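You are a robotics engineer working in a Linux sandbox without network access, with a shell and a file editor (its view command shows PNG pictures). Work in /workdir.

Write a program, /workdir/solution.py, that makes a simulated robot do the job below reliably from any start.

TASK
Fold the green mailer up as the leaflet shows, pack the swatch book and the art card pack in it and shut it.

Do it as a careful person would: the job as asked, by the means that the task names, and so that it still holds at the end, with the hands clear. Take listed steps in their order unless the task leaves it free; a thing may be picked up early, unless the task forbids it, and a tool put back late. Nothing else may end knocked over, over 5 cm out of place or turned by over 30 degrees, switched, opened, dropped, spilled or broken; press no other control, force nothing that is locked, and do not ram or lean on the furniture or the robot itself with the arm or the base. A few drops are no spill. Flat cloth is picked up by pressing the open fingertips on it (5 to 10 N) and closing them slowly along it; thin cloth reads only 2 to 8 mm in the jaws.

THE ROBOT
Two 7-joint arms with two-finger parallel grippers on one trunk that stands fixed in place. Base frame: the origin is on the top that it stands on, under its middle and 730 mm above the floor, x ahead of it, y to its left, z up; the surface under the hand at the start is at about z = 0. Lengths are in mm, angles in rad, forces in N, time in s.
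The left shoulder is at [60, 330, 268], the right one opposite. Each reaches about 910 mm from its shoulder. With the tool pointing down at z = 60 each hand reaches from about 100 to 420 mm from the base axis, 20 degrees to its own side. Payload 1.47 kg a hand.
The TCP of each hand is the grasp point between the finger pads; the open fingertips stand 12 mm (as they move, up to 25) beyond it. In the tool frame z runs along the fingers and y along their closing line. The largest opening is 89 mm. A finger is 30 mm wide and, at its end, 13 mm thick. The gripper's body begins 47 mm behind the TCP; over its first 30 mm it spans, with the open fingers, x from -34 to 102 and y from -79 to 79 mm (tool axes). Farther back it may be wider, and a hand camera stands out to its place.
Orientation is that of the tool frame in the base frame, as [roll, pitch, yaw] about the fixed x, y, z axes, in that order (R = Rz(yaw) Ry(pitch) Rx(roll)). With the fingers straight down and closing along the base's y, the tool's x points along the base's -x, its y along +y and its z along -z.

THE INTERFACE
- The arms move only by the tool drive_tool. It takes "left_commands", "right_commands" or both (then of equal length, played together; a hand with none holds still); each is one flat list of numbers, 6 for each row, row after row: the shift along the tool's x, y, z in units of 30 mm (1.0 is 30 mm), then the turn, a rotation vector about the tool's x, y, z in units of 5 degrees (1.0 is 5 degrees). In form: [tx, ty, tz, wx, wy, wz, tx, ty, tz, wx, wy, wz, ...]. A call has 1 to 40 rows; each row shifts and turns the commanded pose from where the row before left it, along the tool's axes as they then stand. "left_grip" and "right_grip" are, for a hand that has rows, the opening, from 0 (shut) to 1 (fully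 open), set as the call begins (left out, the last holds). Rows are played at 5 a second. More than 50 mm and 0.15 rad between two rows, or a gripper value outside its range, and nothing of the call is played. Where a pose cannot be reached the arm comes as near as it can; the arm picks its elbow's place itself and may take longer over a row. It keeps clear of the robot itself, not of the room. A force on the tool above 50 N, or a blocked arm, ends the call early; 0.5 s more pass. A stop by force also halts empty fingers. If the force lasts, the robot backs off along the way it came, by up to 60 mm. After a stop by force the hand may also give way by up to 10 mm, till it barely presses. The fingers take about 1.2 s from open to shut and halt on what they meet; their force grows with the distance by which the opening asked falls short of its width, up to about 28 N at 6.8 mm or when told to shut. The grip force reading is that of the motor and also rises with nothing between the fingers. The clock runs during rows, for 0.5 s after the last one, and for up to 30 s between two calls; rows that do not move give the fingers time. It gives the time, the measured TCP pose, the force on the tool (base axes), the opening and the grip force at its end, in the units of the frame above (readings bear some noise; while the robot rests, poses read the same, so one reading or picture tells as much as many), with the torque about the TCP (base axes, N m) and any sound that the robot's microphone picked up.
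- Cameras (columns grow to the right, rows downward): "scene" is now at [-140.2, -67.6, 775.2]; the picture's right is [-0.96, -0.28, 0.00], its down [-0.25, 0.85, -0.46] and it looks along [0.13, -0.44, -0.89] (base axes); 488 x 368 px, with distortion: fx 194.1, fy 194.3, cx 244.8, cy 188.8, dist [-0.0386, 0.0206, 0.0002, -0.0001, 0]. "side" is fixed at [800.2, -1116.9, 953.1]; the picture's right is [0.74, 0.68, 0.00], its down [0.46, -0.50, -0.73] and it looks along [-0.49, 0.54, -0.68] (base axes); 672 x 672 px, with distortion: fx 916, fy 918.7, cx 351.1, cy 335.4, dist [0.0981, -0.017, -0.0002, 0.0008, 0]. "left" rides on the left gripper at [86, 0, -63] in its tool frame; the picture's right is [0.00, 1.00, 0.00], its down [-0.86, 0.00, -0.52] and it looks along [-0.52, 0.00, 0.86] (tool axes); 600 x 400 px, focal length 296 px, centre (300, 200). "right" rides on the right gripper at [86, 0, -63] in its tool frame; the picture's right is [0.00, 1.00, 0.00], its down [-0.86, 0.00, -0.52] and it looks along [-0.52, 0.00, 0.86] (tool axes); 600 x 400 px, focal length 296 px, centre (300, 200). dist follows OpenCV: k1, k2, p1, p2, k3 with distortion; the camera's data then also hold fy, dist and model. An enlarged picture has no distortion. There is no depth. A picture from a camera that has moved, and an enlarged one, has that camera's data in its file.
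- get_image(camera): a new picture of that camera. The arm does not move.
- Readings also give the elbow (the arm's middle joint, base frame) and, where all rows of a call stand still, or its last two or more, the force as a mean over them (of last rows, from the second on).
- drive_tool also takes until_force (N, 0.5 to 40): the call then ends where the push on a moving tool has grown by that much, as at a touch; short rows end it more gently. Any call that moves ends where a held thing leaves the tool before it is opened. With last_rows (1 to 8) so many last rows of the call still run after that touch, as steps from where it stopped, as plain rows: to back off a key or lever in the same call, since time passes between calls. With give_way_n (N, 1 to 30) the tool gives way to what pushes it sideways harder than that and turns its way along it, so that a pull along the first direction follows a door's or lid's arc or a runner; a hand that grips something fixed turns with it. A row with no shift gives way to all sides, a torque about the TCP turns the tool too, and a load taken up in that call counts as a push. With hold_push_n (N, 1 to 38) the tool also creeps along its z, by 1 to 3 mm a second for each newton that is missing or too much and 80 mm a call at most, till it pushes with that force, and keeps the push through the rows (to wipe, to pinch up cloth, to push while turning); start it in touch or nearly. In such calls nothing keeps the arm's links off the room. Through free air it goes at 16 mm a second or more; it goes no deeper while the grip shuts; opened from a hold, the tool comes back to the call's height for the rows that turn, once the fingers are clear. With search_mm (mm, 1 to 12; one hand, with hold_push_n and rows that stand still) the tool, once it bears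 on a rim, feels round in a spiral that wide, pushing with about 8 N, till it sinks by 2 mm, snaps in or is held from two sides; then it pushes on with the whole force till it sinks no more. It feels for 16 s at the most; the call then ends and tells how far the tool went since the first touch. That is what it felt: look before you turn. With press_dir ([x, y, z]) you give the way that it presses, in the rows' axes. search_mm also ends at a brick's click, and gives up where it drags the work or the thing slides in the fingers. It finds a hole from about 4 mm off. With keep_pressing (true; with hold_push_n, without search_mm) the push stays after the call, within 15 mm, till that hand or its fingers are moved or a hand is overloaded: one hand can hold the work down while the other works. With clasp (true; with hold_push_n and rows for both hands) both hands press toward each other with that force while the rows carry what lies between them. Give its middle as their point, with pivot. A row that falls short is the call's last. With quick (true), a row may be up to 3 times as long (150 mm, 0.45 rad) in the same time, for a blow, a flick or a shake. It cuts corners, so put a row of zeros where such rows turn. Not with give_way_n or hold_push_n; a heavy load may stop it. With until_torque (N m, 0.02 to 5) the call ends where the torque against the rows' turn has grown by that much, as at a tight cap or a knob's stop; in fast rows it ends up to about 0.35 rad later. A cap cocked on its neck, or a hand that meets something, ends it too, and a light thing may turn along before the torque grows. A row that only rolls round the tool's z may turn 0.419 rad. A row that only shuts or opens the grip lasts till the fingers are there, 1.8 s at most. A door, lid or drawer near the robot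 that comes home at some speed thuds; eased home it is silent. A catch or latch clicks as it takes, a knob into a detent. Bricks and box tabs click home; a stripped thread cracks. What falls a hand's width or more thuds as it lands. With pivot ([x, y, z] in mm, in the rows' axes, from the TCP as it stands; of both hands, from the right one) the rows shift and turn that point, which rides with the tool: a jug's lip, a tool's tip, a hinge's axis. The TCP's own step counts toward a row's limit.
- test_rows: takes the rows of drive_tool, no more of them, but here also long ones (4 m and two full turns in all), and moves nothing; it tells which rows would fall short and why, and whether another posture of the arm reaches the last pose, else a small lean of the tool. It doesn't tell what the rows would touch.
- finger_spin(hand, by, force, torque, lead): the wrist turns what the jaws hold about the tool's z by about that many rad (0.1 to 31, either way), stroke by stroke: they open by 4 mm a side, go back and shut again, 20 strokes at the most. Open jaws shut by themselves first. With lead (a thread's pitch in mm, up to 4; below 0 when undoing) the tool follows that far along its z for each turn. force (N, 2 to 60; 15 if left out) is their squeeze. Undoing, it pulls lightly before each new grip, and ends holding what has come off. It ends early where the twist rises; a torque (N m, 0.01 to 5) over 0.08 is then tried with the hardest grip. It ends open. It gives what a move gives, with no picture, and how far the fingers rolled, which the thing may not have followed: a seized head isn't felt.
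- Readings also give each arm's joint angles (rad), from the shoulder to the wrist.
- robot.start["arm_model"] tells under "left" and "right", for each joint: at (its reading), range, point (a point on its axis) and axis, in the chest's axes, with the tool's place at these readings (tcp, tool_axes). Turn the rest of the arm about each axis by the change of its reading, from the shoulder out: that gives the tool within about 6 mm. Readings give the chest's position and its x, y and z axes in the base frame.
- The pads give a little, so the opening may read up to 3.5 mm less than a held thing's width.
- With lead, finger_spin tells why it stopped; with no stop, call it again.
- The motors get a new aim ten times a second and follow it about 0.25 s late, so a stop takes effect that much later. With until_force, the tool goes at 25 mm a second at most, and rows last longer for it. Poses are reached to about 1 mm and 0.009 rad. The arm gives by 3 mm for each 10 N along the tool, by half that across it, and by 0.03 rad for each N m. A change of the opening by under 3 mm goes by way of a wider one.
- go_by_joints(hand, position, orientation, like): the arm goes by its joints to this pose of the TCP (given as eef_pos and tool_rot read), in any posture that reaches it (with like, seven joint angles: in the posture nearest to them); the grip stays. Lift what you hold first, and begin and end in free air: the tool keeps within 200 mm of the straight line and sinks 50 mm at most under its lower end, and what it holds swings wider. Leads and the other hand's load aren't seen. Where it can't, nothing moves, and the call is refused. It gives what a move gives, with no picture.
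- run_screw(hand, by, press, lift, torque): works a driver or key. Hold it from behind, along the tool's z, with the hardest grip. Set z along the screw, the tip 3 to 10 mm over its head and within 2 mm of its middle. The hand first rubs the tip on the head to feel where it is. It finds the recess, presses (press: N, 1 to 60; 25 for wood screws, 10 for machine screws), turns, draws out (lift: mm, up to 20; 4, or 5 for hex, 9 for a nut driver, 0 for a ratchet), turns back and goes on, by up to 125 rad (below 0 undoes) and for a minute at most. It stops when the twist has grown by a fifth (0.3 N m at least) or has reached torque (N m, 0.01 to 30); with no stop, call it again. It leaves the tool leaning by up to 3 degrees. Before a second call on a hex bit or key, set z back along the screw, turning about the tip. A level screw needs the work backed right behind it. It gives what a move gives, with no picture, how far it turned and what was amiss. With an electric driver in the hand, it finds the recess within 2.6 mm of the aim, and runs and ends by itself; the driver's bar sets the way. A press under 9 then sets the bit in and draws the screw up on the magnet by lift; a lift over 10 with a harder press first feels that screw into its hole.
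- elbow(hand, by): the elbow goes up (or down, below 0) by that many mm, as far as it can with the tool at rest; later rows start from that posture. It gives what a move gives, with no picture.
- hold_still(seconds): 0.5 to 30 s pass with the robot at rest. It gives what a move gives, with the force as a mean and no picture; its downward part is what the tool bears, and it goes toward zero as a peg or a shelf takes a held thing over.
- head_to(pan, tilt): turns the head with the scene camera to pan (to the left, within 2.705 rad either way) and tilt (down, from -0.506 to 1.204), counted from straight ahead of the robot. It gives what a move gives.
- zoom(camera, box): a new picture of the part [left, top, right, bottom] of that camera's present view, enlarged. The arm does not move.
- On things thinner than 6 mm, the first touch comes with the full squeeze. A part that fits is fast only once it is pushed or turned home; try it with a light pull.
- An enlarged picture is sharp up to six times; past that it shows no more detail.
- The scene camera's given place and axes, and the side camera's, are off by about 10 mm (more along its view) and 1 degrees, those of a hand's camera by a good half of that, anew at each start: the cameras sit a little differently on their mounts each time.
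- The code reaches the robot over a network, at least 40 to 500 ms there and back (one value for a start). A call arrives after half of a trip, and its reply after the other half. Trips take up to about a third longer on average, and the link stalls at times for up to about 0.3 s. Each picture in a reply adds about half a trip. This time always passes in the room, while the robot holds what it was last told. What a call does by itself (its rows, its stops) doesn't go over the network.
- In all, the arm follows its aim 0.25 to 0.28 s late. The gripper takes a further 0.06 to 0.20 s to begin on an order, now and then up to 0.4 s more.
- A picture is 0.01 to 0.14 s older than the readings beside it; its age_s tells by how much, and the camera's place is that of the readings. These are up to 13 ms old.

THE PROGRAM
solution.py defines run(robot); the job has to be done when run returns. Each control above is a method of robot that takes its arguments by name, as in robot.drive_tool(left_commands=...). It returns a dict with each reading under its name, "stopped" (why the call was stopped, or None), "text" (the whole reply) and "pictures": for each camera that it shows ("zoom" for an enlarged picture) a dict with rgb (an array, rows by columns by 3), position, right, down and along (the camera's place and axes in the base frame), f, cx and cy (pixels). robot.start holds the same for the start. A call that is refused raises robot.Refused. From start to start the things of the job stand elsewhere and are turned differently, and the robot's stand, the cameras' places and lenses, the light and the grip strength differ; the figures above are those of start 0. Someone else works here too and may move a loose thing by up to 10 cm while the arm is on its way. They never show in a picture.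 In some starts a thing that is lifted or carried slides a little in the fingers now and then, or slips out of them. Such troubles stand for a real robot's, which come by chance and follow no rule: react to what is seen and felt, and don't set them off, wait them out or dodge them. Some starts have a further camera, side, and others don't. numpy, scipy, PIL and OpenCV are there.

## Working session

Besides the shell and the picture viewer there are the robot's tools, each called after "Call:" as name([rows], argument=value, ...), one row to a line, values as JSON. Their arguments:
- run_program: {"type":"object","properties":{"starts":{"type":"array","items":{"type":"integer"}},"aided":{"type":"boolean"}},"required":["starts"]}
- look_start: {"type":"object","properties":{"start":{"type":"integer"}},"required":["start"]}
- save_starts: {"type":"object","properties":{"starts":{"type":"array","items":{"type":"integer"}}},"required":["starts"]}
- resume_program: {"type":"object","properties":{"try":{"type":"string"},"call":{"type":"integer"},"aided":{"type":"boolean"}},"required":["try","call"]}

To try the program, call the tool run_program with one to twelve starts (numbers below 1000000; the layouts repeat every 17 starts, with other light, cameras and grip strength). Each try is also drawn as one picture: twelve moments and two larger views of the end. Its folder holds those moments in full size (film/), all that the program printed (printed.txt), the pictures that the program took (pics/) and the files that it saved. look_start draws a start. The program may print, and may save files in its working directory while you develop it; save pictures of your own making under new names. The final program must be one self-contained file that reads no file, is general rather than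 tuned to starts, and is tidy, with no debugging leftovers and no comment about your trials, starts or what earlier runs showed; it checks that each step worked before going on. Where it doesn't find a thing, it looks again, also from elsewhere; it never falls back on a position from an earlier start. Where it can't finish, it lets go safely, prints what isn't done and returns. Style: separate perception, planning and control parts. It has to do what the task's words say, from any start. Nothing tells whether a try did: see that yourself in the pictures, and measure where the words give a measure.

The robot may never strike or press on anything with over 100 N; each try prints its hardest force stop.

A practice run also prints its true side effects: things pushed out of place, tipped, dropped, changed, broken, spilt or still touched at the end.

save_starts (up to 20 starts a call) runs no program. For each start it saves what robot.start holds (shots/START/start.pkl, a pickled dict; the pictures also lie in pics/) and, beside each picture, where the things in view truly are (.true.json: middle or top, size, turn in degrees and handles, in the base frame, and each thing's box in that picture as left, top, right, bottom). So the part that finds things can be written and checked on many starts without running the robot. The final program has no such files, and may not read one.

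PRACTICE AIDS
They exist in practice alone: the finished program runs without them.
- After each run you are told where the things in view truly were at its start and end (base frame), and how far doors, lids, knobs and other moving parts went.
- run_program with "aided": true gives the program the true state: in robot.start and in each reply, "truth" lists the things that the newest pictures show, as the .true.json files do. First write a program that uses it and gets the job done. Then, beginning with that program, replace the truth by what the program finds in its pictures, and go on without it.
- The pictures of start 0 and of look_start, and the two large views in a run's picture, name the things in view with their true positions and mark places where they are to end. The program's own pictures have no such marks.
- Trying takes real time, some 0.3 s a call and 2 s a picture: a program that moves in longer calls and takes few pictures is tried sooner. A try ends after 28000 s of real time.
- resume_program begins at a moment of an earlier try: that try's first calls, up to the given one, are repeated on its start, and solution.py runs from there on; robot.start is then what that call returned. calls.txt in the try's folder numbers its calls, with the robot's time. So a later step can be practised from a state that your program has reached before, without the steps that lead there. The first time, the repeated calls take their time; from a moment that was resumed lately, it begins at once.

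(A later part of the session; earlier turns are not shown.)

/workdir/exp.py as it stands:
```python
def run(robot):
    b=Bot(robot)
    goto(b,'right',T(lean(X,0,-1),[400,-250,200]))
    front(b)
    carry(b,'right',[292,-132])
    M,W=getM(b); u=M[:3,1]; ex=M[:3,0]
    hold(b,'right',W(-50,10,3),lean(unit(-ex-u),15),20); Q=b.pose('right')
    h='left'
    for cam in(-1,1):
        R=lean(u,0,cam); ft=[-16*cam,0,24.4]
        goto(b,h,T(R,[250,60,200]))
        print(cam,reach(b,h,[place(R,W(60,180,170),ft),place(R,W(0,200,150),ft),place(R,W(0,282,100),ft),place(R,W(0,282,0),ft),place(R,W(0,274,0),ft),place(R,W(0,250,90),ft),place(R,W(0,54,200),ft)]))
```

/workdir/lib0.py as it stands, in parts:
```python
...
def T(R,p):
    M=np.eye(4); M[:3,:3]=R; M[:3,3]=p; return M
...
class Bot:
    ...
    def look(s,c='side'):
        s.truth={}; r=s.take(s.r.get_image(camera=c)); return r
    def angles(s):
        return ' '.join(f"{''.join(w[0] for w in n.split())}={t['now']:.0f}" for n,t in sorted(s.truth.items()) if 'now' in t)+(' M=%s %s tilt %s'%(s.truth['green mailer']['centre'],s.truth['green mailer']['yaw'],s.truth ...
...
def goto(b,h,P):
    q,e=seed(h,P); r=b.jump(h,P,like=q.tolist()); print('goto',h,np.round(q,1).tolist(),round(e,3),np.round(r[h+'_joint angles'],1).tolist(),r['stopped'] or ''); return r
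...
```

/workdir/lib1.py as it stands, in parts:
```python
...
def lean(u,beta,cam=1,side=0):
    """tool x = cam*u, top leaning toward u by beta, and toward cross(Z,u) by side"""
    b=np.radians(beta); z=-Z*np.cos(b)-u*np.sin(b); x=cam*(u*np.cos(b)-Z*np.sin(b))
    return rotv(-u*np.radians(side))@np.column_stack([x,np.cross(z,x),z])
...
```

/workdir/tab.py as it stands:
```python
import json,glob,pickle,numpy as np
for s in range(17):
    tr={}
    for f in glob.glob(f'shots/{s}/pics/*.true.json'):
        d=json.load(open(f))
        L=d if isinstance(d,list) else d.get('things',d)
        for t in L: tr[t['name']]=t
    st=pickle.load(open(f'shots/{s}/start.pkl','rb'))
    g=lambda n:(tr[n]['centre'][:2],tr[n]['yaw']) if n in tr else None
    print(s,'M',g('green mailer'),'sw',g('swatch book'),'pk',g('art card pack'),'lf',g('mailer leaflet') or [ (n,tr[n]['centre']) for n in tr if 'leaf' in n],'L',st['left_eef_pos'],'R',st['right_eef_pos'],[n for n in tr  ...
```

Call:
resume_program(try="018_start6", call=15, aided=true)

```text
start 6: the program ran to its end; ended at 112 s after 54 calls; force stops 0; side effects: mailer is still touched; picture: runs/027_start6/film.png
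truly, at the start (base frame, mm): green mailer middle [265.0, -9.0, 2.0], turned 92.0 degrees; swatch book middle [246.0, -392.0, 9.0], turned 88.0 degrees; green mailer inside top [261.0, -9.0, 3.0], turned 92.0 degrees; art card pack middle [262.0, 266.0, 9.0], turned 38.0 degrees; green mailer right front ear middle [344.0, 104.0, 2.0], turned to -0.0 degrees (shut 90.0, open 0.0); green mailer front wall middle [349.0, -5.0, 2.0], turned to -0.0 degrees (shut 90.0, open 0.0); green mailer right outer wall middle [260.0, 110.0, 2.0], turned to -0.0 degrees (shut 90.0, open 0.0); green mailer right wall top middle [259.0, 144.0, 2.0], turned to 0.0 degrees (shut 90.0, open 0.0); green mailer right inner wall middle [257.0, 177.0, 2.0], turned to 0.0 degrees (shut 90.0, open 0.0); green mailer left front ear middle [353.0, -114.0, 2.0], turned to -0.0 degrees (shut 90.0, open 0.0); green mailer left inner wall middle [273.0, -195.0, 2.0], turned to 0.0 degrees (shut 90.0, open 0.0); green mailer right back ear middle [178.0, 96.0, 2.0], turned to 0.0 degrees (shut 90.0, open 0.0); green mailer left wall top middle [272.0, -161.0, 2.0], turned to 0.0 degrees (shut 90.0, open 0.0); green mailer back wall middle [181.0, -12.0, 2.0], turned to -0.0 degrees (shut 90.0, open 0.0); green mailer left outer wall middle [271.0, -128.0, 2.0], turned to -0.0 degrees (shut 90.0, open 0.0); green mailer left back ear middle [187.0, -121.0, 2.0], turned to 0.0 degrees (shut 90.0, open 0.0)
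truly, at the end (base frame, mm): green mailer middle [289.0, -132.0, 2.0], turned 90.0 degrees; swatch book middle [246.0, -396.0, 9.0], turned 87.0 degrees; green mailer inside top [285.0, -132.0, 3.0], turned 90.0 degrees; art card pack middle [262.0, 266.0, 9.0], turned 38.0 degrees; green mailer left outer wall middle [289.0, -251.0, 2.0], turned to 0.0 degrees (shut 90.0, open 0.0); green mailer left front ear middle [353.0, -240.0, 29.0], turned to -1.2 degrees (shut 90.0, open 0.0); green mailer front wall middle [353.0, -132.0, 30.0], turned to 71.5 degrees (shut 90.0, open 0.0); green mailer left back ear middle [206.0, -241.0, 2.0], turned to 0.1 degrees (shut 90.0, open 0.0); green mailer back wall middle [204.0, -132.0, 2.0], turned to 0.0 degrees (shut 90.0, open 0.0); green mailer left wall top middle [289.0, -285.0, 2.0], turned to 0.0 degrees (shut 90.0, open 0.0); green mailer left inner wall middle [289.0, -318.0, 2.0], turned to 0.0 degrees (shut 90.0, open 0.0); green mailer left lid wing middle [121.0, -231.0, 2.0], turned to 0.1 degrees (shut 90.0, open 0.0); green mailer lid middle [121.0, -132.0, 2.0], turned to -0.0 degrees (shut 90.0, open 0.0); green mailer right outer wall middle [289.0, -13.0, 2.0], turned to -0.0 degrees (shut 90.0, open 0.0); green mailer right front ear middle [352.0, -23.0, 29.0], turned to -1.2 degrees (shut 90.0, open 0.0); green mailer right back ear middle [206.0, -23.0, 2.0], turned to 0.2 degrees (shut 90.0, open 0.0)
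truly, parts that move: green mailer right front ear turns from 90 (shut) to 0 (open) degrees: -0 at the start, -3.5 to -0 on the way, -1.2 at the end; green mailer front wall turns from 90 (shut) to 0 (open) degrees: -0 at the start, -0 to 136.7 on the way, 71.5 at the end; green mailer right outer wall turns from 90 (shut) to 0 (open) degrees: -0 at the start, -0 to -0 on the way, -0 at the end; green mailer right wall top turns from 90 (shut) to 0 (open) degrees: 0 at the start, 0 to 0 on the way, 0 at the end; green mailer right inner wall turns from 90 (shut) to 0 (open) degrees: 0 at the start, 0 to 0 on the way, -0 at the end; green mailer left front ear turns from 90 (shut) to 0 (open) degrees: -0 at the start, -3.5 to -0 on the way, -1.2 at the end; green mailer left inner wall turns from 90 (shut) to 0 (open) degrees: 0 at the start, 0 to 0 on the way, 0 at the end; green mailer right back ear turns from 90 (shut) to 0 (open) degrees: 0 at the start, 0 to 0.2 on the way, 0.2 at the end
goto right [0.7, -0.4, -0.4, 2.5, -0.2, 1.0, -2.8] 0.0 [0.6, -0.4, -0.4, 2.5, -0.2, 1.0, -2.8] 
    bw=0 fw=0 lbe=0 lfe=0 low=0 lwt=0 l=0 rbe=0 rfe=0 riw=-0 row=0 rwt=-0 M=[227.0, -16.0, 2.0] 93.0 tilt 0
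goto left [1.2, -0.2, -0.0, 2.6, -0.0, 0.8, -2.6] 0.0 [1.2, -0.2, -0.0, 2.6, -0.0, 0.8, -2.6] 
h1 l [190.3   2.4  30.6] F [-0.1  2.8 26.4] w 0.1 ey 285 
hold l [190.3   2.5  30.6] F [-0.5  2.6 33. ] w 0.1 ey 283 
goto right [0.7, 0.0, -0.0, 2.3, 0.0, 0.8, -2.4] 0.0 [0.9, 0.0, -0.1, 2.3, 0.0, 0.8, -2.4] 
table r [364.5 -31.7  24.5] F [ 0.4 -0.5  1.4] w 0.3 ey -240 stopped in row 4 (right hand): touch
edge r [359.5 -31.4  24.3] F [-1.6 -1.6  2.2] w 0.3 ey -243 stopped in row 5 (right hand): touch
pre r [357.3 -31.4  24.7] F [10.2 -2.   7.3] w 0.3 ey -242 
    bw=0 fw=11 lbe=0 lfe=0 low=0 l=-0 rbe=0 rfe=0 riw=-0 rlw=0 row=0 rwt=-0 M=[226.0, -17.0, 2.0] 92.0 tilt 0
top r [274.  -80.5  49.6] F [ 4.4 -1.4  9.8] w 0.3 ey -324 
    bw=0 fw=137 lbe=0 lfe=-4 liw=0 low=0 lwt=0 l=-0 rbe=0 rfe=-4 row=0 rwt=-0 M=[226.0, -17.0, 2.0] 92.0 tilt 0
    bw=0 fw=72 lbe=0 lfe=-1 low=0 l=-0 rbe=0 rfe=-1 riw=-0 rlw=0 row=0 rwt=-0 M=[226.0, -17.0, 2.0] 92.0 tilt 0
goto left [0.4, -0.6, -0.0, 2.7, -0.0, 1.1, 1.9] 0.0 [0.3, -0.6, 0.0, 2.7, 0.0, 1.1, 1.9] 
goto right [0.9, -0.2, -0.0, 2.6, -0.0, 0.8, 2.4] 0.0 [0.8, -0.2, 0.1, 2.6, 0.0, 0.8, 2.4] 
grip r [285.1 -51.9  53.7] F [0.2 0.8 0.5] w 2.8 ey -292 
    bw=0 fw=72 lbe=0 lfe=-1 liw=0 low=0 lwt=0 l=0 rbe=0 rfe=-1 row=0 rwt=0 M=[289.0, -132.0, 2.0] 90.0 tilt 0
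goto right [0.6, -0.4, 0.0, 2.7, 0.0, 0.8, 1.4] 0.0 [0.6, -0.4, -0.0, 2.7, -0.0, 0.8, 1.4] 
h1 r [ 283.7 -187.4   29.8] F [-2.5 -1.  14.4] w 0.2 ey -335 
hold r [ 283.7 -187.3   29.6] F [-3.7 -2.7 21.7] w 0.2 ey -335 
goto left [0.9, -0.5, 0.1, 2.6, 0.0, 1.0, 0.9] 0.0 [0.9, -0.4, 0.1, 2.6, 0.0, 1.0, 0.9] 
-1 left hand would fall short: row 22 (row 22: the arm would meet the other arm; short by 41.0 mm and 0.0 rad; no clear posture reaches the last pose from here; it does with the tool turned by [-0.367, -0.367, 0.0] rad about the base axes)
goto left [0.9, -0.5, 0.1, 2.6, 0.0, 1.0, -2.2] 0.0 [0.9, -0.5, 0.0, 2.6, 0.0, 1.0, -2.2] 
1 left hand would fall short: row 22 (row 22: the arm would meet the other arm; short by 41.0 mm and 0.0 rad; no clear posture reaches the last pose from here; it does with the tool turned by [-0.524, 0.0, 0.0] rad about the base axes)
```

```bash
cd /workdir; ls; wc -l lib*.py exp.py
```

```text
L.py
dev.py
exp.py
lib0.py
lib1.py
lib2.py
mont.py
pics
runs
s1.py
shots
solution.py
start0
tab.py
v
  116 lib0.py
   84 lib1.py
   17 lib2.py
   12 exp.py
  229 total
```

```bash
cd /workdir; cat lib0.py lib1.py lib2.py exp.py; python3 tab.py
```

```text
import numpy as np
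from scipy.spatial.transform import Rotation as Rot
np.set_printoptions(precision=1,suppress=True,linewidth=200)
def unit(v):
    v=np.asarray(v,float); return v/np.linalg.norm(v)
def T(R,p):
    M=np.eye(4); M[:3,:3]=R; M[:3,3]=p; return M
def rotv(v): return Rot.from_rotvec(v).as_matrix()
def axes(z,y):
    z=unit(z); y=unit(np.asarray(y,float)-z*np.dot(y,z)); return np.column_stack([np.cross(y,z),y,z])
class Bot:
    def __init__(s,robot):
        s.r=robot; s.last=robot.start; s.cmd={h:s.pose(h) for h in('left','right')}; s.truth={}; s.take(robot.start)
    def take(s,r):
        if 'left_eef_pos' in r: s.last=r
        if 'passed its limit' in (r.get('stopped') or '') or 'block' in (r.get('stopped') or ''): print('!!',r['time_s'],r['stopped'][:120])
        for t in r.get('truth',[]) or []: s.truth[t['name'].replace('green mailer ','')]=t
        return r
    def pose(s,h): return T(Rot.from_euler('xyz',s.last[h+'_tool_rot']).as_matrix(),s.last[h+'_eef_pos'])
    def F(s,h): return np.array(s.last[h+'_ft_force'])
    def rows(s,A,way,step,ang):
        out=[]
        for B in way:
            w=Rot.from_matrix(A[:3,:3].T@B[:3,:3]).as_rotvec(); d=B[:3,3]-A[:3,3]
            n=max(1,int(np.ceil(max(np.linalg.norm(d)/step,np.linalg.norm(w)/ang)-1e-6)))
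            R=A[:3,:3]
            for i in range(n):
                out.append(np.r_[R.T@d/n/30,np.degrees(w)/n/5]); R=R@rotv(w/n)
            A=B
        return out
    def move(s,h,way,step=30,ang=0.12,grip=None,still=0,meas=False,**kw):
        if isinstance(way,np.ndarray): way=[way]
        rows=s.rows(s.pose(h) if meas else s.cmd[h],way,step,ang)+[np.zeros(6)]*still
        for i in range(0,len(rows),40):
            a={h+'_commands':[float(x) for x in np.concatenate(rows[i:i+40])]}
            if grip is not None: a[h+'_grip']=grip
            r=s.take(s.r.drive_tool(**a,**kw))
            if r['stopped']: break
        if 'short' in r['text']: print('SHORT',[l for l in r['text'].split('\n') if 'short' in l][0][:200])
        s.cmd[h]=way[-1].copy() if not r['stopped'] and 'hold_push_n' not in kw else s.pose(h)
        return r
    def jump(s,h,P,like=None):
        kw={} if like is None else {'like':like}
        r=s.take(s.r.go_by_joints(hand=h,position=P[:3,3].tolist(),orientation=Rot.from_matrix(P[:3,:3]).as_euler('xyz').tolist(),**kw)); s.cmd[h]=P.copy(); return r
    def look(s,c='side'):
        s.truth={}; r=s.take(s.r.get_image(camera=c)); return r
    def angles(s):
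        return ' '.join(f"{''.join(w[0] for w in n.split())}={t['now']:.0f}" for n,t in sorted(s.truth.items()) if 'now' in t)+(' M=%s %s tilt %s'%(s.truth['green mailer']['centre'],s.truth['green mailer']['yaw'],s.truth['green mailer']['tilt']) if 'green mailer' in s.truth else '')
    def say(s,h,tag=''):
        print(tag,h[0],s.pose(h)[:3,3],'F',s.F(h),'w',s.last[h+'_width'],'ey %.0f'%s.last[h+'_elbow'][1],(s.last['stopped'] or '').replace('the force on the tool changed by as much as was asked','touch').split(';')[0][:150])
def frame(t):
    return T(rotv([0,0,np.radians(t['yaw'])]),[t['centre'][0],t['centre'][1],0])
Z=np.array([0,0,1.])
def tip(w): return 12.2+np.sqrt(55**2-(w/2-8.985)**2)-42.04
PTS=np.array([[0,0,0],[0,0,0],[0,0,293],[52.5,0,293],[-25,0,635.5],[-25,0,635.5],[-101,0,732.5]])
LO=np.array([-3.054,-2.024,-3.054,-0.052,-3.054,-1.658,-3.054]);HI=np.array([3.054,2.059,3.054,3.159,3.054,3.106,3.054])
def fk(h,q):
    sg=1 if h=='right' else -1
    R=np.eye(3); p=np.array([60,-330.*sg,268]); prev=np.zeros(3); ax=[];pt=[]
    for i in range(7):
        p=p+R@(PTS[i]-prev); prev=PTS[i]; c,s=np.cos(q[i]),np.sin(q[i])
        if i%2: a=R[:,1]; R=R@np.array([[c,0,s],[0,1,0],[-s,0,c]])
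        else: a=R[:,2]*sg; s*=sg; R=R@np.array([[c,-s,0],[s,c,0],[0,0,1]])
        ax.append(a);pt.append(p)
    return T(R@np.diag([-1,-1,1]),p+R@[0,0,149.8]),np.array(ax),np.array(pt)
def pcost(q,ax,pt):
    ey=abs(pt[3,1])-390; g=np.zeros(7)
    c=0.5*q[2]**2+0.6*q[4]**2+12*max(q[3]-2.6,0)**2+4*max(abs(q[6])-2.6,0)**2+(max(ey,0)/40)**2
    g[2]=q[2]; g[4]=1.2*q[4]; g[3]=24*max(q[3]-2.6,0); g[6]=8*max(abs(q[6])-2.6,0)*np.sign(q[6])
    if ey>0: g[:3]+=2*ey/1600*np.sign(pt[3,1])*np.cross(ax[:3],pt[3]-pt[:3])[:,1]
    return c,g
def ik(h,P,q,it=60):
    q=np.array(q,float)
    for k in range(it):
        X,ax,pt=fk(h,q)
        e=np.r_[(P[:3,3]-X[:3,3])/300,Rot.from_matrix(P[:3,:3]@X[:3,:3].T).as_rotvec()]
        J=np.vstack([np.cross(ax,X[:3,3]-pt).T/300,ax.T])
        Ji=J.T@np.linalg.inv(J@J.T+1e-4*np.eye(6))
        c,g=pcost(q,ax,pt)
        n=(np.eye(7)-Ji@J)@g*0.1*(k<it-6); n*=min(1,0.08/(np.abs(n).max()+1e-9))
        d=Ji@e-n
        q=np.clip(q+d*min(1,0.4/(np.abs(d).max()+1e-9)),LO+0.03,HI-0.03)
    return q,np.linalg.norm(e),c
def seed(h,P):
    sg=1 if h=='right' else -1
    a=np.arctan2(P[1,3]+330*sg,P[0,3]-60); best=None
    for q7 in(-2.5,-1,1,2.5):
        q,e,c=ik(h,P,[a*sg,0,0,2,0,1.1,q7])
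        c+=e*300
        if best is None or c<best[0]: best=(c,q,e)
    return best[1],best[2]
def goto(b,h,P):
    q,e=seed(h,P); r=b.jump(h,P,like=q.tolist()); print('goto',h,np.round(q,1).tolist(),round(e,3),np.round(r[h+'_joint angles'],1).tolist(),r['stopped'] or ''); return r
def hinge_pose(H,u,beta,w,feat,uz,flip=1):
    """hand leaning outward by beta; feat = offset along outer dir of the reference tip point"""
    b=np.radians(beta); zt=-Z*np.cos(b)-u*np.sin(b); n=u*np.cos(b)-Z*np.sin(b)
    p=H+u*uz[0]+Z*uz[1]
    return T(axes(zt,n*flip),p-tip(w)*zt-feat*n)
LOCAL={'front wall':(0,-54),'back wall':(0,54),'left outer wall':(-88.3,0),'right outer wall':(88.3,0)}
def mframe(tr):
    m=tr['green mailer']; c=np.array(m['centre'][:2]); a0=np.radians(m['yaw'])
    A=[(0,0)];B=[c]
    for n,l in LOCAL.items():
        if n in tr: A.append(l);B.append(tr[n]['pivot'][:2])
    for s,n in((-1,'left'),(1,'right')):
        if all(abs(tr.get(n+k,{'now':9})['now'])<3 for k in(' outer wall',' wall top',' inner wall')):
            A+=[(s*186.05,0),(s*156.1,0),(s*149.3,0)];B+=[tr[n+' inner wall']['centre'][:2],tr[n+' inner wall']['pivot'][:2],tr[n+' wall top']['pivot'][:2]]
    A=np.array(A,float);B=np.array(B,float); a,bb=A-A.mean(0),B-B.mean(0)
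    k=2500
    th=np.arctan2((a[:,0]*bb[:,1]-a[:,1]*bb[:,0]).sum()+k*np.sin(a0),(a*bb).sum()+k*np.cos(a0)); R=rotv([0,0,th])
    return T(R,np.r_[B.mean(0)-R[:2,:2]@A.mean(0),0])
def on_panel(H,u,alpha,r,w,flip=1,lean=0):
    """hand in the panel's plane at fold angle alpha, fingertips at radius r"""
    a=np.radians(alpha); d=u*np.cos(a)+Z*np.sin(a); n=u*np.sin(a)-Z*np.cos(a)
    zt=rotv(n*np.radians(lean))@-d
    return T(axes(zt,n*flip),H+1.5*Z+d*r-tip(w)*zt)
X=np.array([1.,0,0]);Y=np.array([0,1.,0])
def sh(P,d):
    Q=P.copy(); Q[:3,3]+=d; return Q
def place(R,p,feat): return T(R,np.asarray(p,float)-R@np.asarray(feat,float))
def lean(u,beta,cam=1,side=0):
    """tool x = cam*u, top leaning toward u by beta, and toward cross(Z,u) by side"""
    b=np.radians(beta); z=-Z*np.cos(b)-u*np.sin(b); x=cam*(u*np.cos(b)-Z*np.sin(b))
    return rotv(-u*np.radians(side))@np.column_stack([x,np.cross(z,x),z])
def touch(b,h,d,f=3,step=3):
    r=b.move(h,sh(b.cmd[h],d),step=step,until_force=f); b.cmd[h]=b.pose(h); return r
def hold(b,h,p,R,N=28,jump=True,high=60):
    P=place(R,p,[0,0,24.4])
    if jump: ready(b,h,sh(P,Z*high))
    b.move(h,sh(P,Z*14),grip=0,still=2); touch(b,h,-Z*25)
    o=unit(np.r_[(np.array([60,330. if h=='left' else -330])-p[:2]),0])
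    b.move(h,sh(b.cmd[h],-Z*N*0.27+o*N*0.15),step=4); b.say(h,'h1')
    F=b.F(h); b.move(h,sh(b.cmd[h],np.r_[F[:2]*0.4,(F[2]-N)*0.25]),step=4)
    b.move(h,[b.cmd[h]],still=4,hold_push_n=N,keep_pressing=True,press_dir=(R.T@-Z).tolist())
    b.say(h,'hold')
def unhold(b,h,up=60):
    b.move(h,sh(b.pose(h),Z*up),meas=True)
def drag(b,h,goal,R):
    for i in range(6):
        b.look(h); M=mframe(b.truth); d=np.r_[goal,0]-M[:3,3]
        if np.linalg.norm(d)<4: break
        s=d/0.42; s*=min(1,150/np.linalg.norm(s))
        P=place(R,M[:3,3]+3*Z-(s-d)/2,[0,0,24.4])
        b.move(h,sh(P,Z*12),grip=0); touch(b,h,-Z*25); b.move(h,sh(b.cmd[h],-Z*2)); b.move(h,sh(b.cmd[h],s),step=12); b.move(h,sh(b.cmd[h],Z*70))
    print('dragged',i,M[:3,3])
def ang(b,cam='side'):
    b.look(cam); print('   ',b.angles())
def ang2(b):
    t={}
    for c in('side','scene','left','right'):
        b.look(c); t.update(b.truth)
    b.truth=t; print('   ',b.angles())
def boxes(w):
    return np.array([[-16,16,-w/2-13,w/2+13,-25,tip(w)],[-20,20,-min(79,w/2+34),min(79,w/2+34),-60,-25],[-15,15,-90,90,-95,-50],[-34,31,-58,58,-165,-47],[-60,-30,-18,18,-135,-80],[70,112,-22,22,-110,-55],[31,70,-10,10,-130,-100],[-45,45,-45,45,-260,-160]],float)
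def cloud(w):
    out=[]
    for B in boxes(w):
        g=np.stack(np.meshgrid(*[np.linspace(B[2*i],B[2*i+1],int((B[2*i+1]-B[2*i])/14)+2) for i in range(3)]),-1).reshape(-1,3); out.append(g)
    return np.vstack(out)
def sdf(P,w,pts):
    q=(pts-P[:3,3])@P[:3,:3]; B=boxes(w); d=np.maximum(B[:,0::2]-q[:,None],q[:,None]-B[:,1::2])
    return (np.linalg.norm(np.maximum(d,0),axis=2)+np.minimum(d.max(2),0)).min(1)
def gap(way,w,Q,wq):
    c=cloud(wq)@Q[:3,:3].T+Q[:3,3]
    return round(min(sdf(P,w,c).min() for P in way),1)
def D(u,a): return u*np.cos(np.radians(a))+Z*np.sin(np.radians(a))
def lift_edge(b,h,E,u,R,ft,pre=6):
    P=place(R,E+u*7,ft)
    b.move(h,sh(P,Z*10),grip=0,still=2); touch(b,h,-Z*12,2); b.say(h,'table')
    touch(b,h,-u*20,5,step=2); b.say(h,'edge')
    P=b.cmd[h]; b.move(h,sh(P,-u*pre-Z*0.3*pre)); b.say(h,'pre')
    return P
def upright(R):
    z=R[:,2]; w=np.cross(z,-Z); n=np.linalg.norm(w)
    return R if n<1e-6 else rotv(w/n*np.arctan2(n,-z[2]))@R
def ready(b,h,P,z=130,via=None):
    """joint move to an upright pose near P, then rows"""
    s=np.array([60,330. if h=='left' else -330,0]); p=np.r_[P[:2,3] if via is None else via,0]; d=p-s; r=np.linalg.norm(d)
    p=s+d*max(1,320/r); p[2]=max(z,P[2,3])
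    goto(b,h,T(upright(P[:3,:3]),p))
    return b.move(h,[T(P[:3,:3],np.r_[P[:2,3],p[2]]),P])
def reach(b,h,way):
    rows=b.rows(b.cmd[h],way,45,0.14)
    return b.r.test_rows(**{h+'_commands':[float(x) for x in np.concatenate(rows[:40])]})['text'][:260]
def getM(b,quiet=False):
    t={}
    for c in('side','scene','left','right'):
        b.look(c); t.update(b.truth)
    b.truth=t
    if not quiet: print('   ',b.angles())
    M=mframe(t); return M,(lambda x,y,z=0:(M@[x,y,z,1])[:3])
HOME={'left':[330,230,200],'right':[330,-230,200]}
def home(b,h):
    P=b.pose(h); b.move(h,sh(P,Z*max(10,150-P[2,3])),meas=True); goto(b,h,T(lean(X,0,-1) if 0 else lean(Y,0,1 if h=='left' else -1),HOME[h]))
def carry(b,h,goal,yaw=90,xm=-40):
    M,W=getM(b,True); s=1 if h=='left' else -1
    R=lean(M[:3,0]*s,0); P=place(R,W(xm,-58,28),[0,0,24.4])
    ready(b,h,sh(P,Z*60)); b.move(h,b.cmd[h],grip=0.55,still=3); b.move(h,P); b.move(h,P,grip=0,still=5); b.say(h,'grip')
    G=T(rotv([0,0,np.radians(yaw)]),np.r_[goal,0]); Q=G@place(lean(X*s,0),[xm,-54,28],[0,0,24.4])
    b.move(h,Q,step=15); b.move(h,Q,grip=0.55,still=5); b.move(h,sh(Q,Z*70)); 
def front(b,top=150):
    M,W=getM(b)
    u=-M[:3,1]; ex=M[:3,0]
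    hold(b,'left',W(14,28,3),lean(rotv([0,0,-0.7])@-u,24),32)
    h='right'; R=lean(u,0,-1); ft=[16,0,24.4]
    ready(b,h,place(R,W(-22,-140,70),ft))
    P=lift_edge(b,h,W(-22,-114),u,R,ft,10)
    H0=(P@np.r_[ft,1])[:3]-60*u
    b.move(h,[place(R,H0+50*D(u,a)+Z*np.interp(a,[0,38],[-3,0]),ft) for a in (9,18,28,38)],step=12)
    H=H0-ex*22; at=lambda x,z,k=0: place(lean(u,0,-1,side=-12*k),H+u*x+Z*z-ex*18*k,ft)
    b.move(h,[sh(b.cmd[h],u*18),at(68,25),at(66,2)]); ang(b)
    def pt(a):
        p=38*D(X,a)+1.5*D(X,a-90)+1.5*Z; return at(p[0],p[2],1)
    way=[pt(a) for a in np.linspace(90,top,6)]
    b.move(h,[at(54,2),at(52,12),at(49,20),at(44,28),at(37,34),at(20,38,.5)]+way,step=12); b.say(h,'top'); ang(b)
    b.move(h,way[::-1]+[sh(way[0],u*25),sh(way[0],u*25+Z*60)],step=20); ang(b)
    home(b,'left')
def run(robot):
    b=Bot(robot)
    goto(b,'right',T(lean(X,0,-1),[400,-250,200]))
    front(b)
    carry(b,'right',[292,-132])
    M,W=getM(b); u=M[:3,1]; ex=M[:3,0]
    hold(b,'right',W(-50,10,3),lean(unit(-ex-u),15),20); Q=b.pose('right')
    h='left'
    for cam in(-1,1):
        R=lean(u,0,cam); ft=[-16*cam,0,24.4]
        goto(b,h,T(R,[250,60,200]))
        print(cam,reach(b,h,[place(R,W(60,180,170),ft),place(R,W(0,200,150),ft),place(R,W(0,282,100),ft),place(R,W(0,282,0),ft),place(R,W(0,274,0),ft),place(R,W(0,250,90),ft),place(R,W(0,54,200),ft)]))
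0 M ([239.0, -383.0], 114.0) sw ([101.0, -643.0], -60.0) pk ([17.0, -121.0], 112.0) lf ([-201.0, -443.0], 88.0) L [460.0, -52.0, 254.7] R [68.2, -730.4, 234.6] []
1 M ([318.0, -295.0], 88.0) sw ([184.0, -553.0], 160.0) pk ([190.0, 22.0], 139.0) lf ([-138.0, -410.0], 88.0) L [513.6, -5.2, 238.7] R [68.2, -730.3, 298.6] []
2 M ([247.0, -350.0], 86.0) sw ([134.0, -732.0], 7.0) pk ([139.0, -112.0], 8.0) lf [] L [460.2, -48.4, 212.6] R [68.1, -730.3, 269.9] []
3 M ([265.0, -272.0], 84.0) sw ([247.0, -612.0], -96.0) pk ([94.0, -49.0], 80.0) lf [] L [459.4, -56.2, 212.4] R [68.3, -730.3, 342.6] []
4 M ([75.0, -149.0], -166.0) sw ([200.0, -546.0], 40.0) pk ([144.0, 44.0], 12.0) lf [] L [462.1, -27.9, 285.9] R [68.3, -730.6, 273.2] []
5 M ([178.0, 62.0], 126.0) sw ([309.0, 343.0], -54.0) pk ([288.0, -306.0], -143.0) lf ([491.0, 12.0], -97.0) L [407.8, 219.0, 254.8] R [451.9, -99.8, 238.6] []
6 M ([265.0, -9.0], 92.0) sw ([246.0, -392.0], 88.0) pk ([262.0, 266.0], 38.0) lf [] L [384.9, 71.6, 289.4] R [391.5, -246.6, 329.9] []
7 M ([214.0, -49.0], 119.0) sw ([284.0, -487.0], -60.0) pk ([18.0, 129.0], 39.0) lf [('pan tray leaflet', [-206.0, -840.0, 393.0])] L [462.1, -24.4, 335.2] R [70.4, -730.4, 232.8] ['pan tray leaflet']
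8 M ([272.0, -361.0], 93.0) sw ([200.0, -623.0], 134.0) pk ([161.0, -152.0], -102.0) lf [] L [462.5, -20.4, 301.0] R [68.2, -730.3, 258.9] []
9 M ([256.0, -192.0], 78.0) sw ([104.0, -594.0], 49.0) pk ([38.0, 115.0], 46.0) lf [('pan tray leaflet', [-206.0, -940.0, 393.0]), ('easel leaflet', [-206.0, -940.0, 83.0])] L [459.7, -55.5, 257.0] R [68.4, -730.3, 271.8] ['pan tray leaflet', 'easel leaflet']
10 M ([250.0, -441.0], 83.0) sw ([116.0, -681.0], -51.0) pk ([86.0, -160.0], -85.0) lf [] L [462.1, -25.5, 290.3] R [68.2, -730.4, 304.2] []
11 M ([183.0, -136.0], 67.0) sw ([235.0, -498.0], -14.0) pk ([239.0, 204.0], -97.0) lf [] L [455.3, -83.5, 305.8] R [68.3, -730.5, 342.3] []
12 M ([204.0, -270.0], 84.0) sw ([77.0, -607.0], -6.0) pk ([120.0, 33.0], -43.0) lf [] L [456.3, -75.2, 275.6] R [68.3, -730.3, 282.5] []
13 M ([199.0, -258.0], 102.0) sw ([13.0, -612.0], -118.0) pk ([287.0, -50.0], -37.0) lf [] L [386.3, -64.3, 281.1] R [367.2, -520.7, 310.0] []
14 M ([238.0, -333.0], 89.0) sw ([101.0, -591.0], -56.0) pk ([282.0, 37.0], -168.0) lf [('easel leaflet', [-156.0, -990.0, 83.0])] L [462.8, -7.2, 299.5] R [68.3, -730.2, 305.1] ['easel leaflet']
15 M ([228.0, 437.0], 77.0) sw ([38.0, 677.0], -161.0) pk ([88.0, 101.0], 91.0) lf [] L [68.4, 730.4, 341.0] R [459.7, 54.0, 259.2] []
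16 M ([227.0, -238.0], 111.0) sw ([32.0, -529.0], 84.0) pk ([230.0, 24.0], -138.0) lf [] L [461.9, -27.8, 290.0] R [68.2, -730.4, 271.3] []
```

View /workdir/start0/pics/000_side.png

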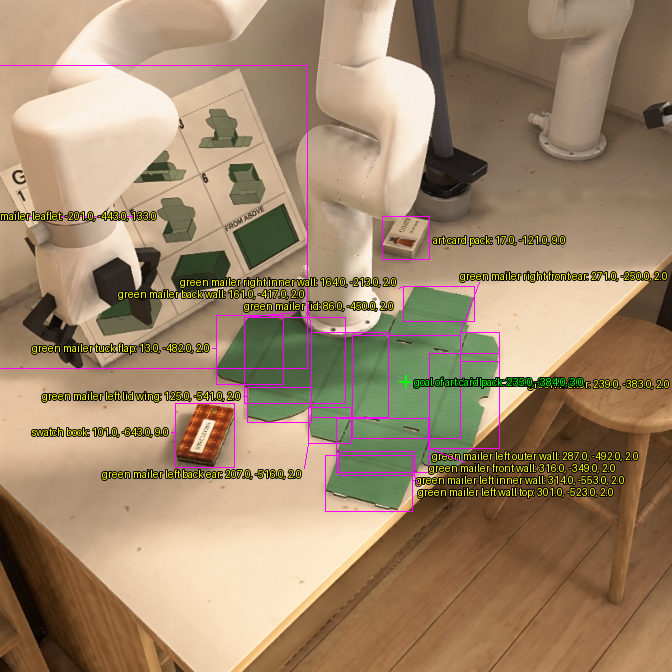

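```bash
cd /workdir
ls -t v | head -20; cat dev.py; ls runs/027_start6/pics | head -40; cat runs/027_start6/calls.txt | head -80 | cut -c1-110
```

```text
m.png
b.png
a.png
scenes.png
side2.png
side1.png
side0.png
import numpy as np, json, cv2, glob
from PIL import Image, ImageDraw
def load(f):
    d=json.load(open(f.replace('.png','.json'))); d={k:(np.array(v) if isinstance(v,list) else v) for k,v in d.items()}
    d['rgb']=np.array(Image.open(f).convert('RGB')); return d
def proj(p,P):
    q=np.asarray(P,float)-p['position']
    z=q@p['along']; x=q@p['right']/z; y=q@p['down']/z
    if p.get('dist') is not None:
        k1,k2,p1,p2,k3=p['dist']; r2=x*x+y*y; g=1+k1*r2+k2*r2*r2+k3*r2**3
        x,y=x*g+2*p1*x*y+p2*(r2+2*x*x), y*g+p1*(r2+2*y*y)+2*p2*x*y
    return np.stack([p['f']*x+p['cx'],p.get('fy',p['f'])*y+p['cy']],-1)
def rect(p,c,yaw,ext,s=3,z=3):
    a=np.radians(yaw); ex=np.array([np.cos(a),np.sin(a),0]); ey=np.array([-np.sin(a),np.cos(a),0])
    X,Y=np.meshgrid(np.arange(ext[0],ext[1],1/s),np.arange(ext[3],ext[2],-1/s))
    P=np.array([c[0],c[1],z])+X[...,None]*ex+Y[...,None]*ey
    uv=proj(p,P).astype(np.float32)-0.5
    return cv2.remap(p['rgb'],uv[...,0],uv[...,1],cv2.INTER_CUBIC)
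def grid(im,ext,s,step=20):
    im=Image.fromarray(im); d=ImageDraw.Draw(im,'RGBA')
    for x in range(int(np.ceil(ext[0]/step))*step,ext[1],step):
        d.line([((x-ext[0])*s,0),((x-ext[0])*s,im.height)],fill=(255,255,255,50)); d.text(((x-ext[0])*s+2,2),str(x),fill=(255,0,0))
    for y in range(int(np.ceil(ext[2]/step))*step,ext[3],step):
        d.line([(0,(ext[3]-y)*s),(im.width,(ext[3]-y)*s)],fill=(255,255,255,50)); d.text((2,(ext[3]-y)*s),str(y),fill=(255,0,0))
    return im
020_left.json
020_left.png
022_side.json
022_side.png
023_scene.json
023_scene.png
024_left.json
024_left.png
025_right.json
025_right.png
045_side.json
045_side.png
048_side.json
048_side.png
050_side.json
050_side.png
055_side.json
055_side.png
056_scene.json
056_scene.png
057_left.json
057_left.png
058_right.json
058_right.png
070_side.json
070_side.png
071_scene.json
071_scene.png
072_left.json
072_left.png
073_right.json
073_right.png
1 2.3 s go_by_joints
2 7.1 s go_by_joints
3 7.4 s get_image
4 9.0 s drive_tool
5 11.0 s drive_tool
6 11.9 s drive_tool
7 14.3 s drive_tool
8 15.6 s drive_tool
9 15.9 s get_image
10 17.3 s drive_tool
11 19.4 s drive_tool
12 20.4 s drive_tool
13 21.6 s drive_tool
14 22.9 s drive_tool
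15 22.6 s get_image
16 24.4 s go_by_joints
17 24.6 s get_image
18 25.1 s get_image
19 25.4 s get_image
20 25.7 s get_image
21 31.1 s go_by_joints
22 33.2 s drive_tool
23 34.8 s drive_tool
24 36.5 s drive_tool
25 37.9 s drive_tool
26 38.9 s drive_tool
27 40.6 s drive_tool
28 42.3 s go_by_joints
29 43.6 s drive_tool
30 45.4 s drive_tool
31 47.3 s drive_tool
32 49.0 s drive_tool
33 50.0 s drive_tool
34 51.5 s drive_tool
35 52.9 s drive_tool
36 53.1 s get_image
37 56.8 s drive_tool
38 57.0 s get_image
39 60.9 s drive_tool
40 61.1 s get_image
41 63.0 s drive_tool
42 68.7 s go_by_joints
43 69.0 s get_image
44 69.3 s get_image
45 69.6 s get_image
46 70.0 s get_image
47 77.0 s go_by_joints
48 78.2 s drive_tool
49 80.7 s drive_tool
50 81.8 s drive_tool
51 84.8 s drive_tool
52 87.5 s drive_tool
53 91.0 s drive_tool
54 92.4 s drive_tool
55 92.6 s get_image
56 93.0 s get_image
57 93.3 s get_image
58 93.8 s get_image
59 95.9 s go_by_joints
60 97.7 s drive_tool
61 99.2 s drive_tool
62 101.1 s drive_tool
63 102.2 s drive_tool
64 103.2 s drive_tool
65 105.0 s drive_tool
66 107.2 s go_by_joints
67 107.5 s test_rows
68 112.1 s go_by_joints
69 112.4 s test_rows
```

```bash
cd /workdir; cat > exp.py <<'E'
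def run(robot):
    b=Bot(robot)
    goto(b,'right',T(lean(X,0,-1),[350,-450,250]))
    goto(b,'left',T(lean(X,0,-1),[350,450,250]))
    r=b.look('side'); print(b.angles())
    for n,t in b.truth.items(): print(n,{k:v for k,v in t.items() if k not in('name',)})
    x=b.truth['green mailer']
    bs=np.array([t['box'] for n,t in b.truth.items() if 'now' in t]); bx=[bs[:,0].min()-5,bs[:,1].min()-5,bs[:,2].max()+5,bs[:,3].max()+5]
    robot.zoom(camera='side',box=[int(v) for v in bx])
    goto(b,'right',T(lean(X,25,1),[330,-10,260])); b.look('right')
E
cat lib0.py lib1.py lib2.py exp.py > solution.py
```

```text
(no output)
```

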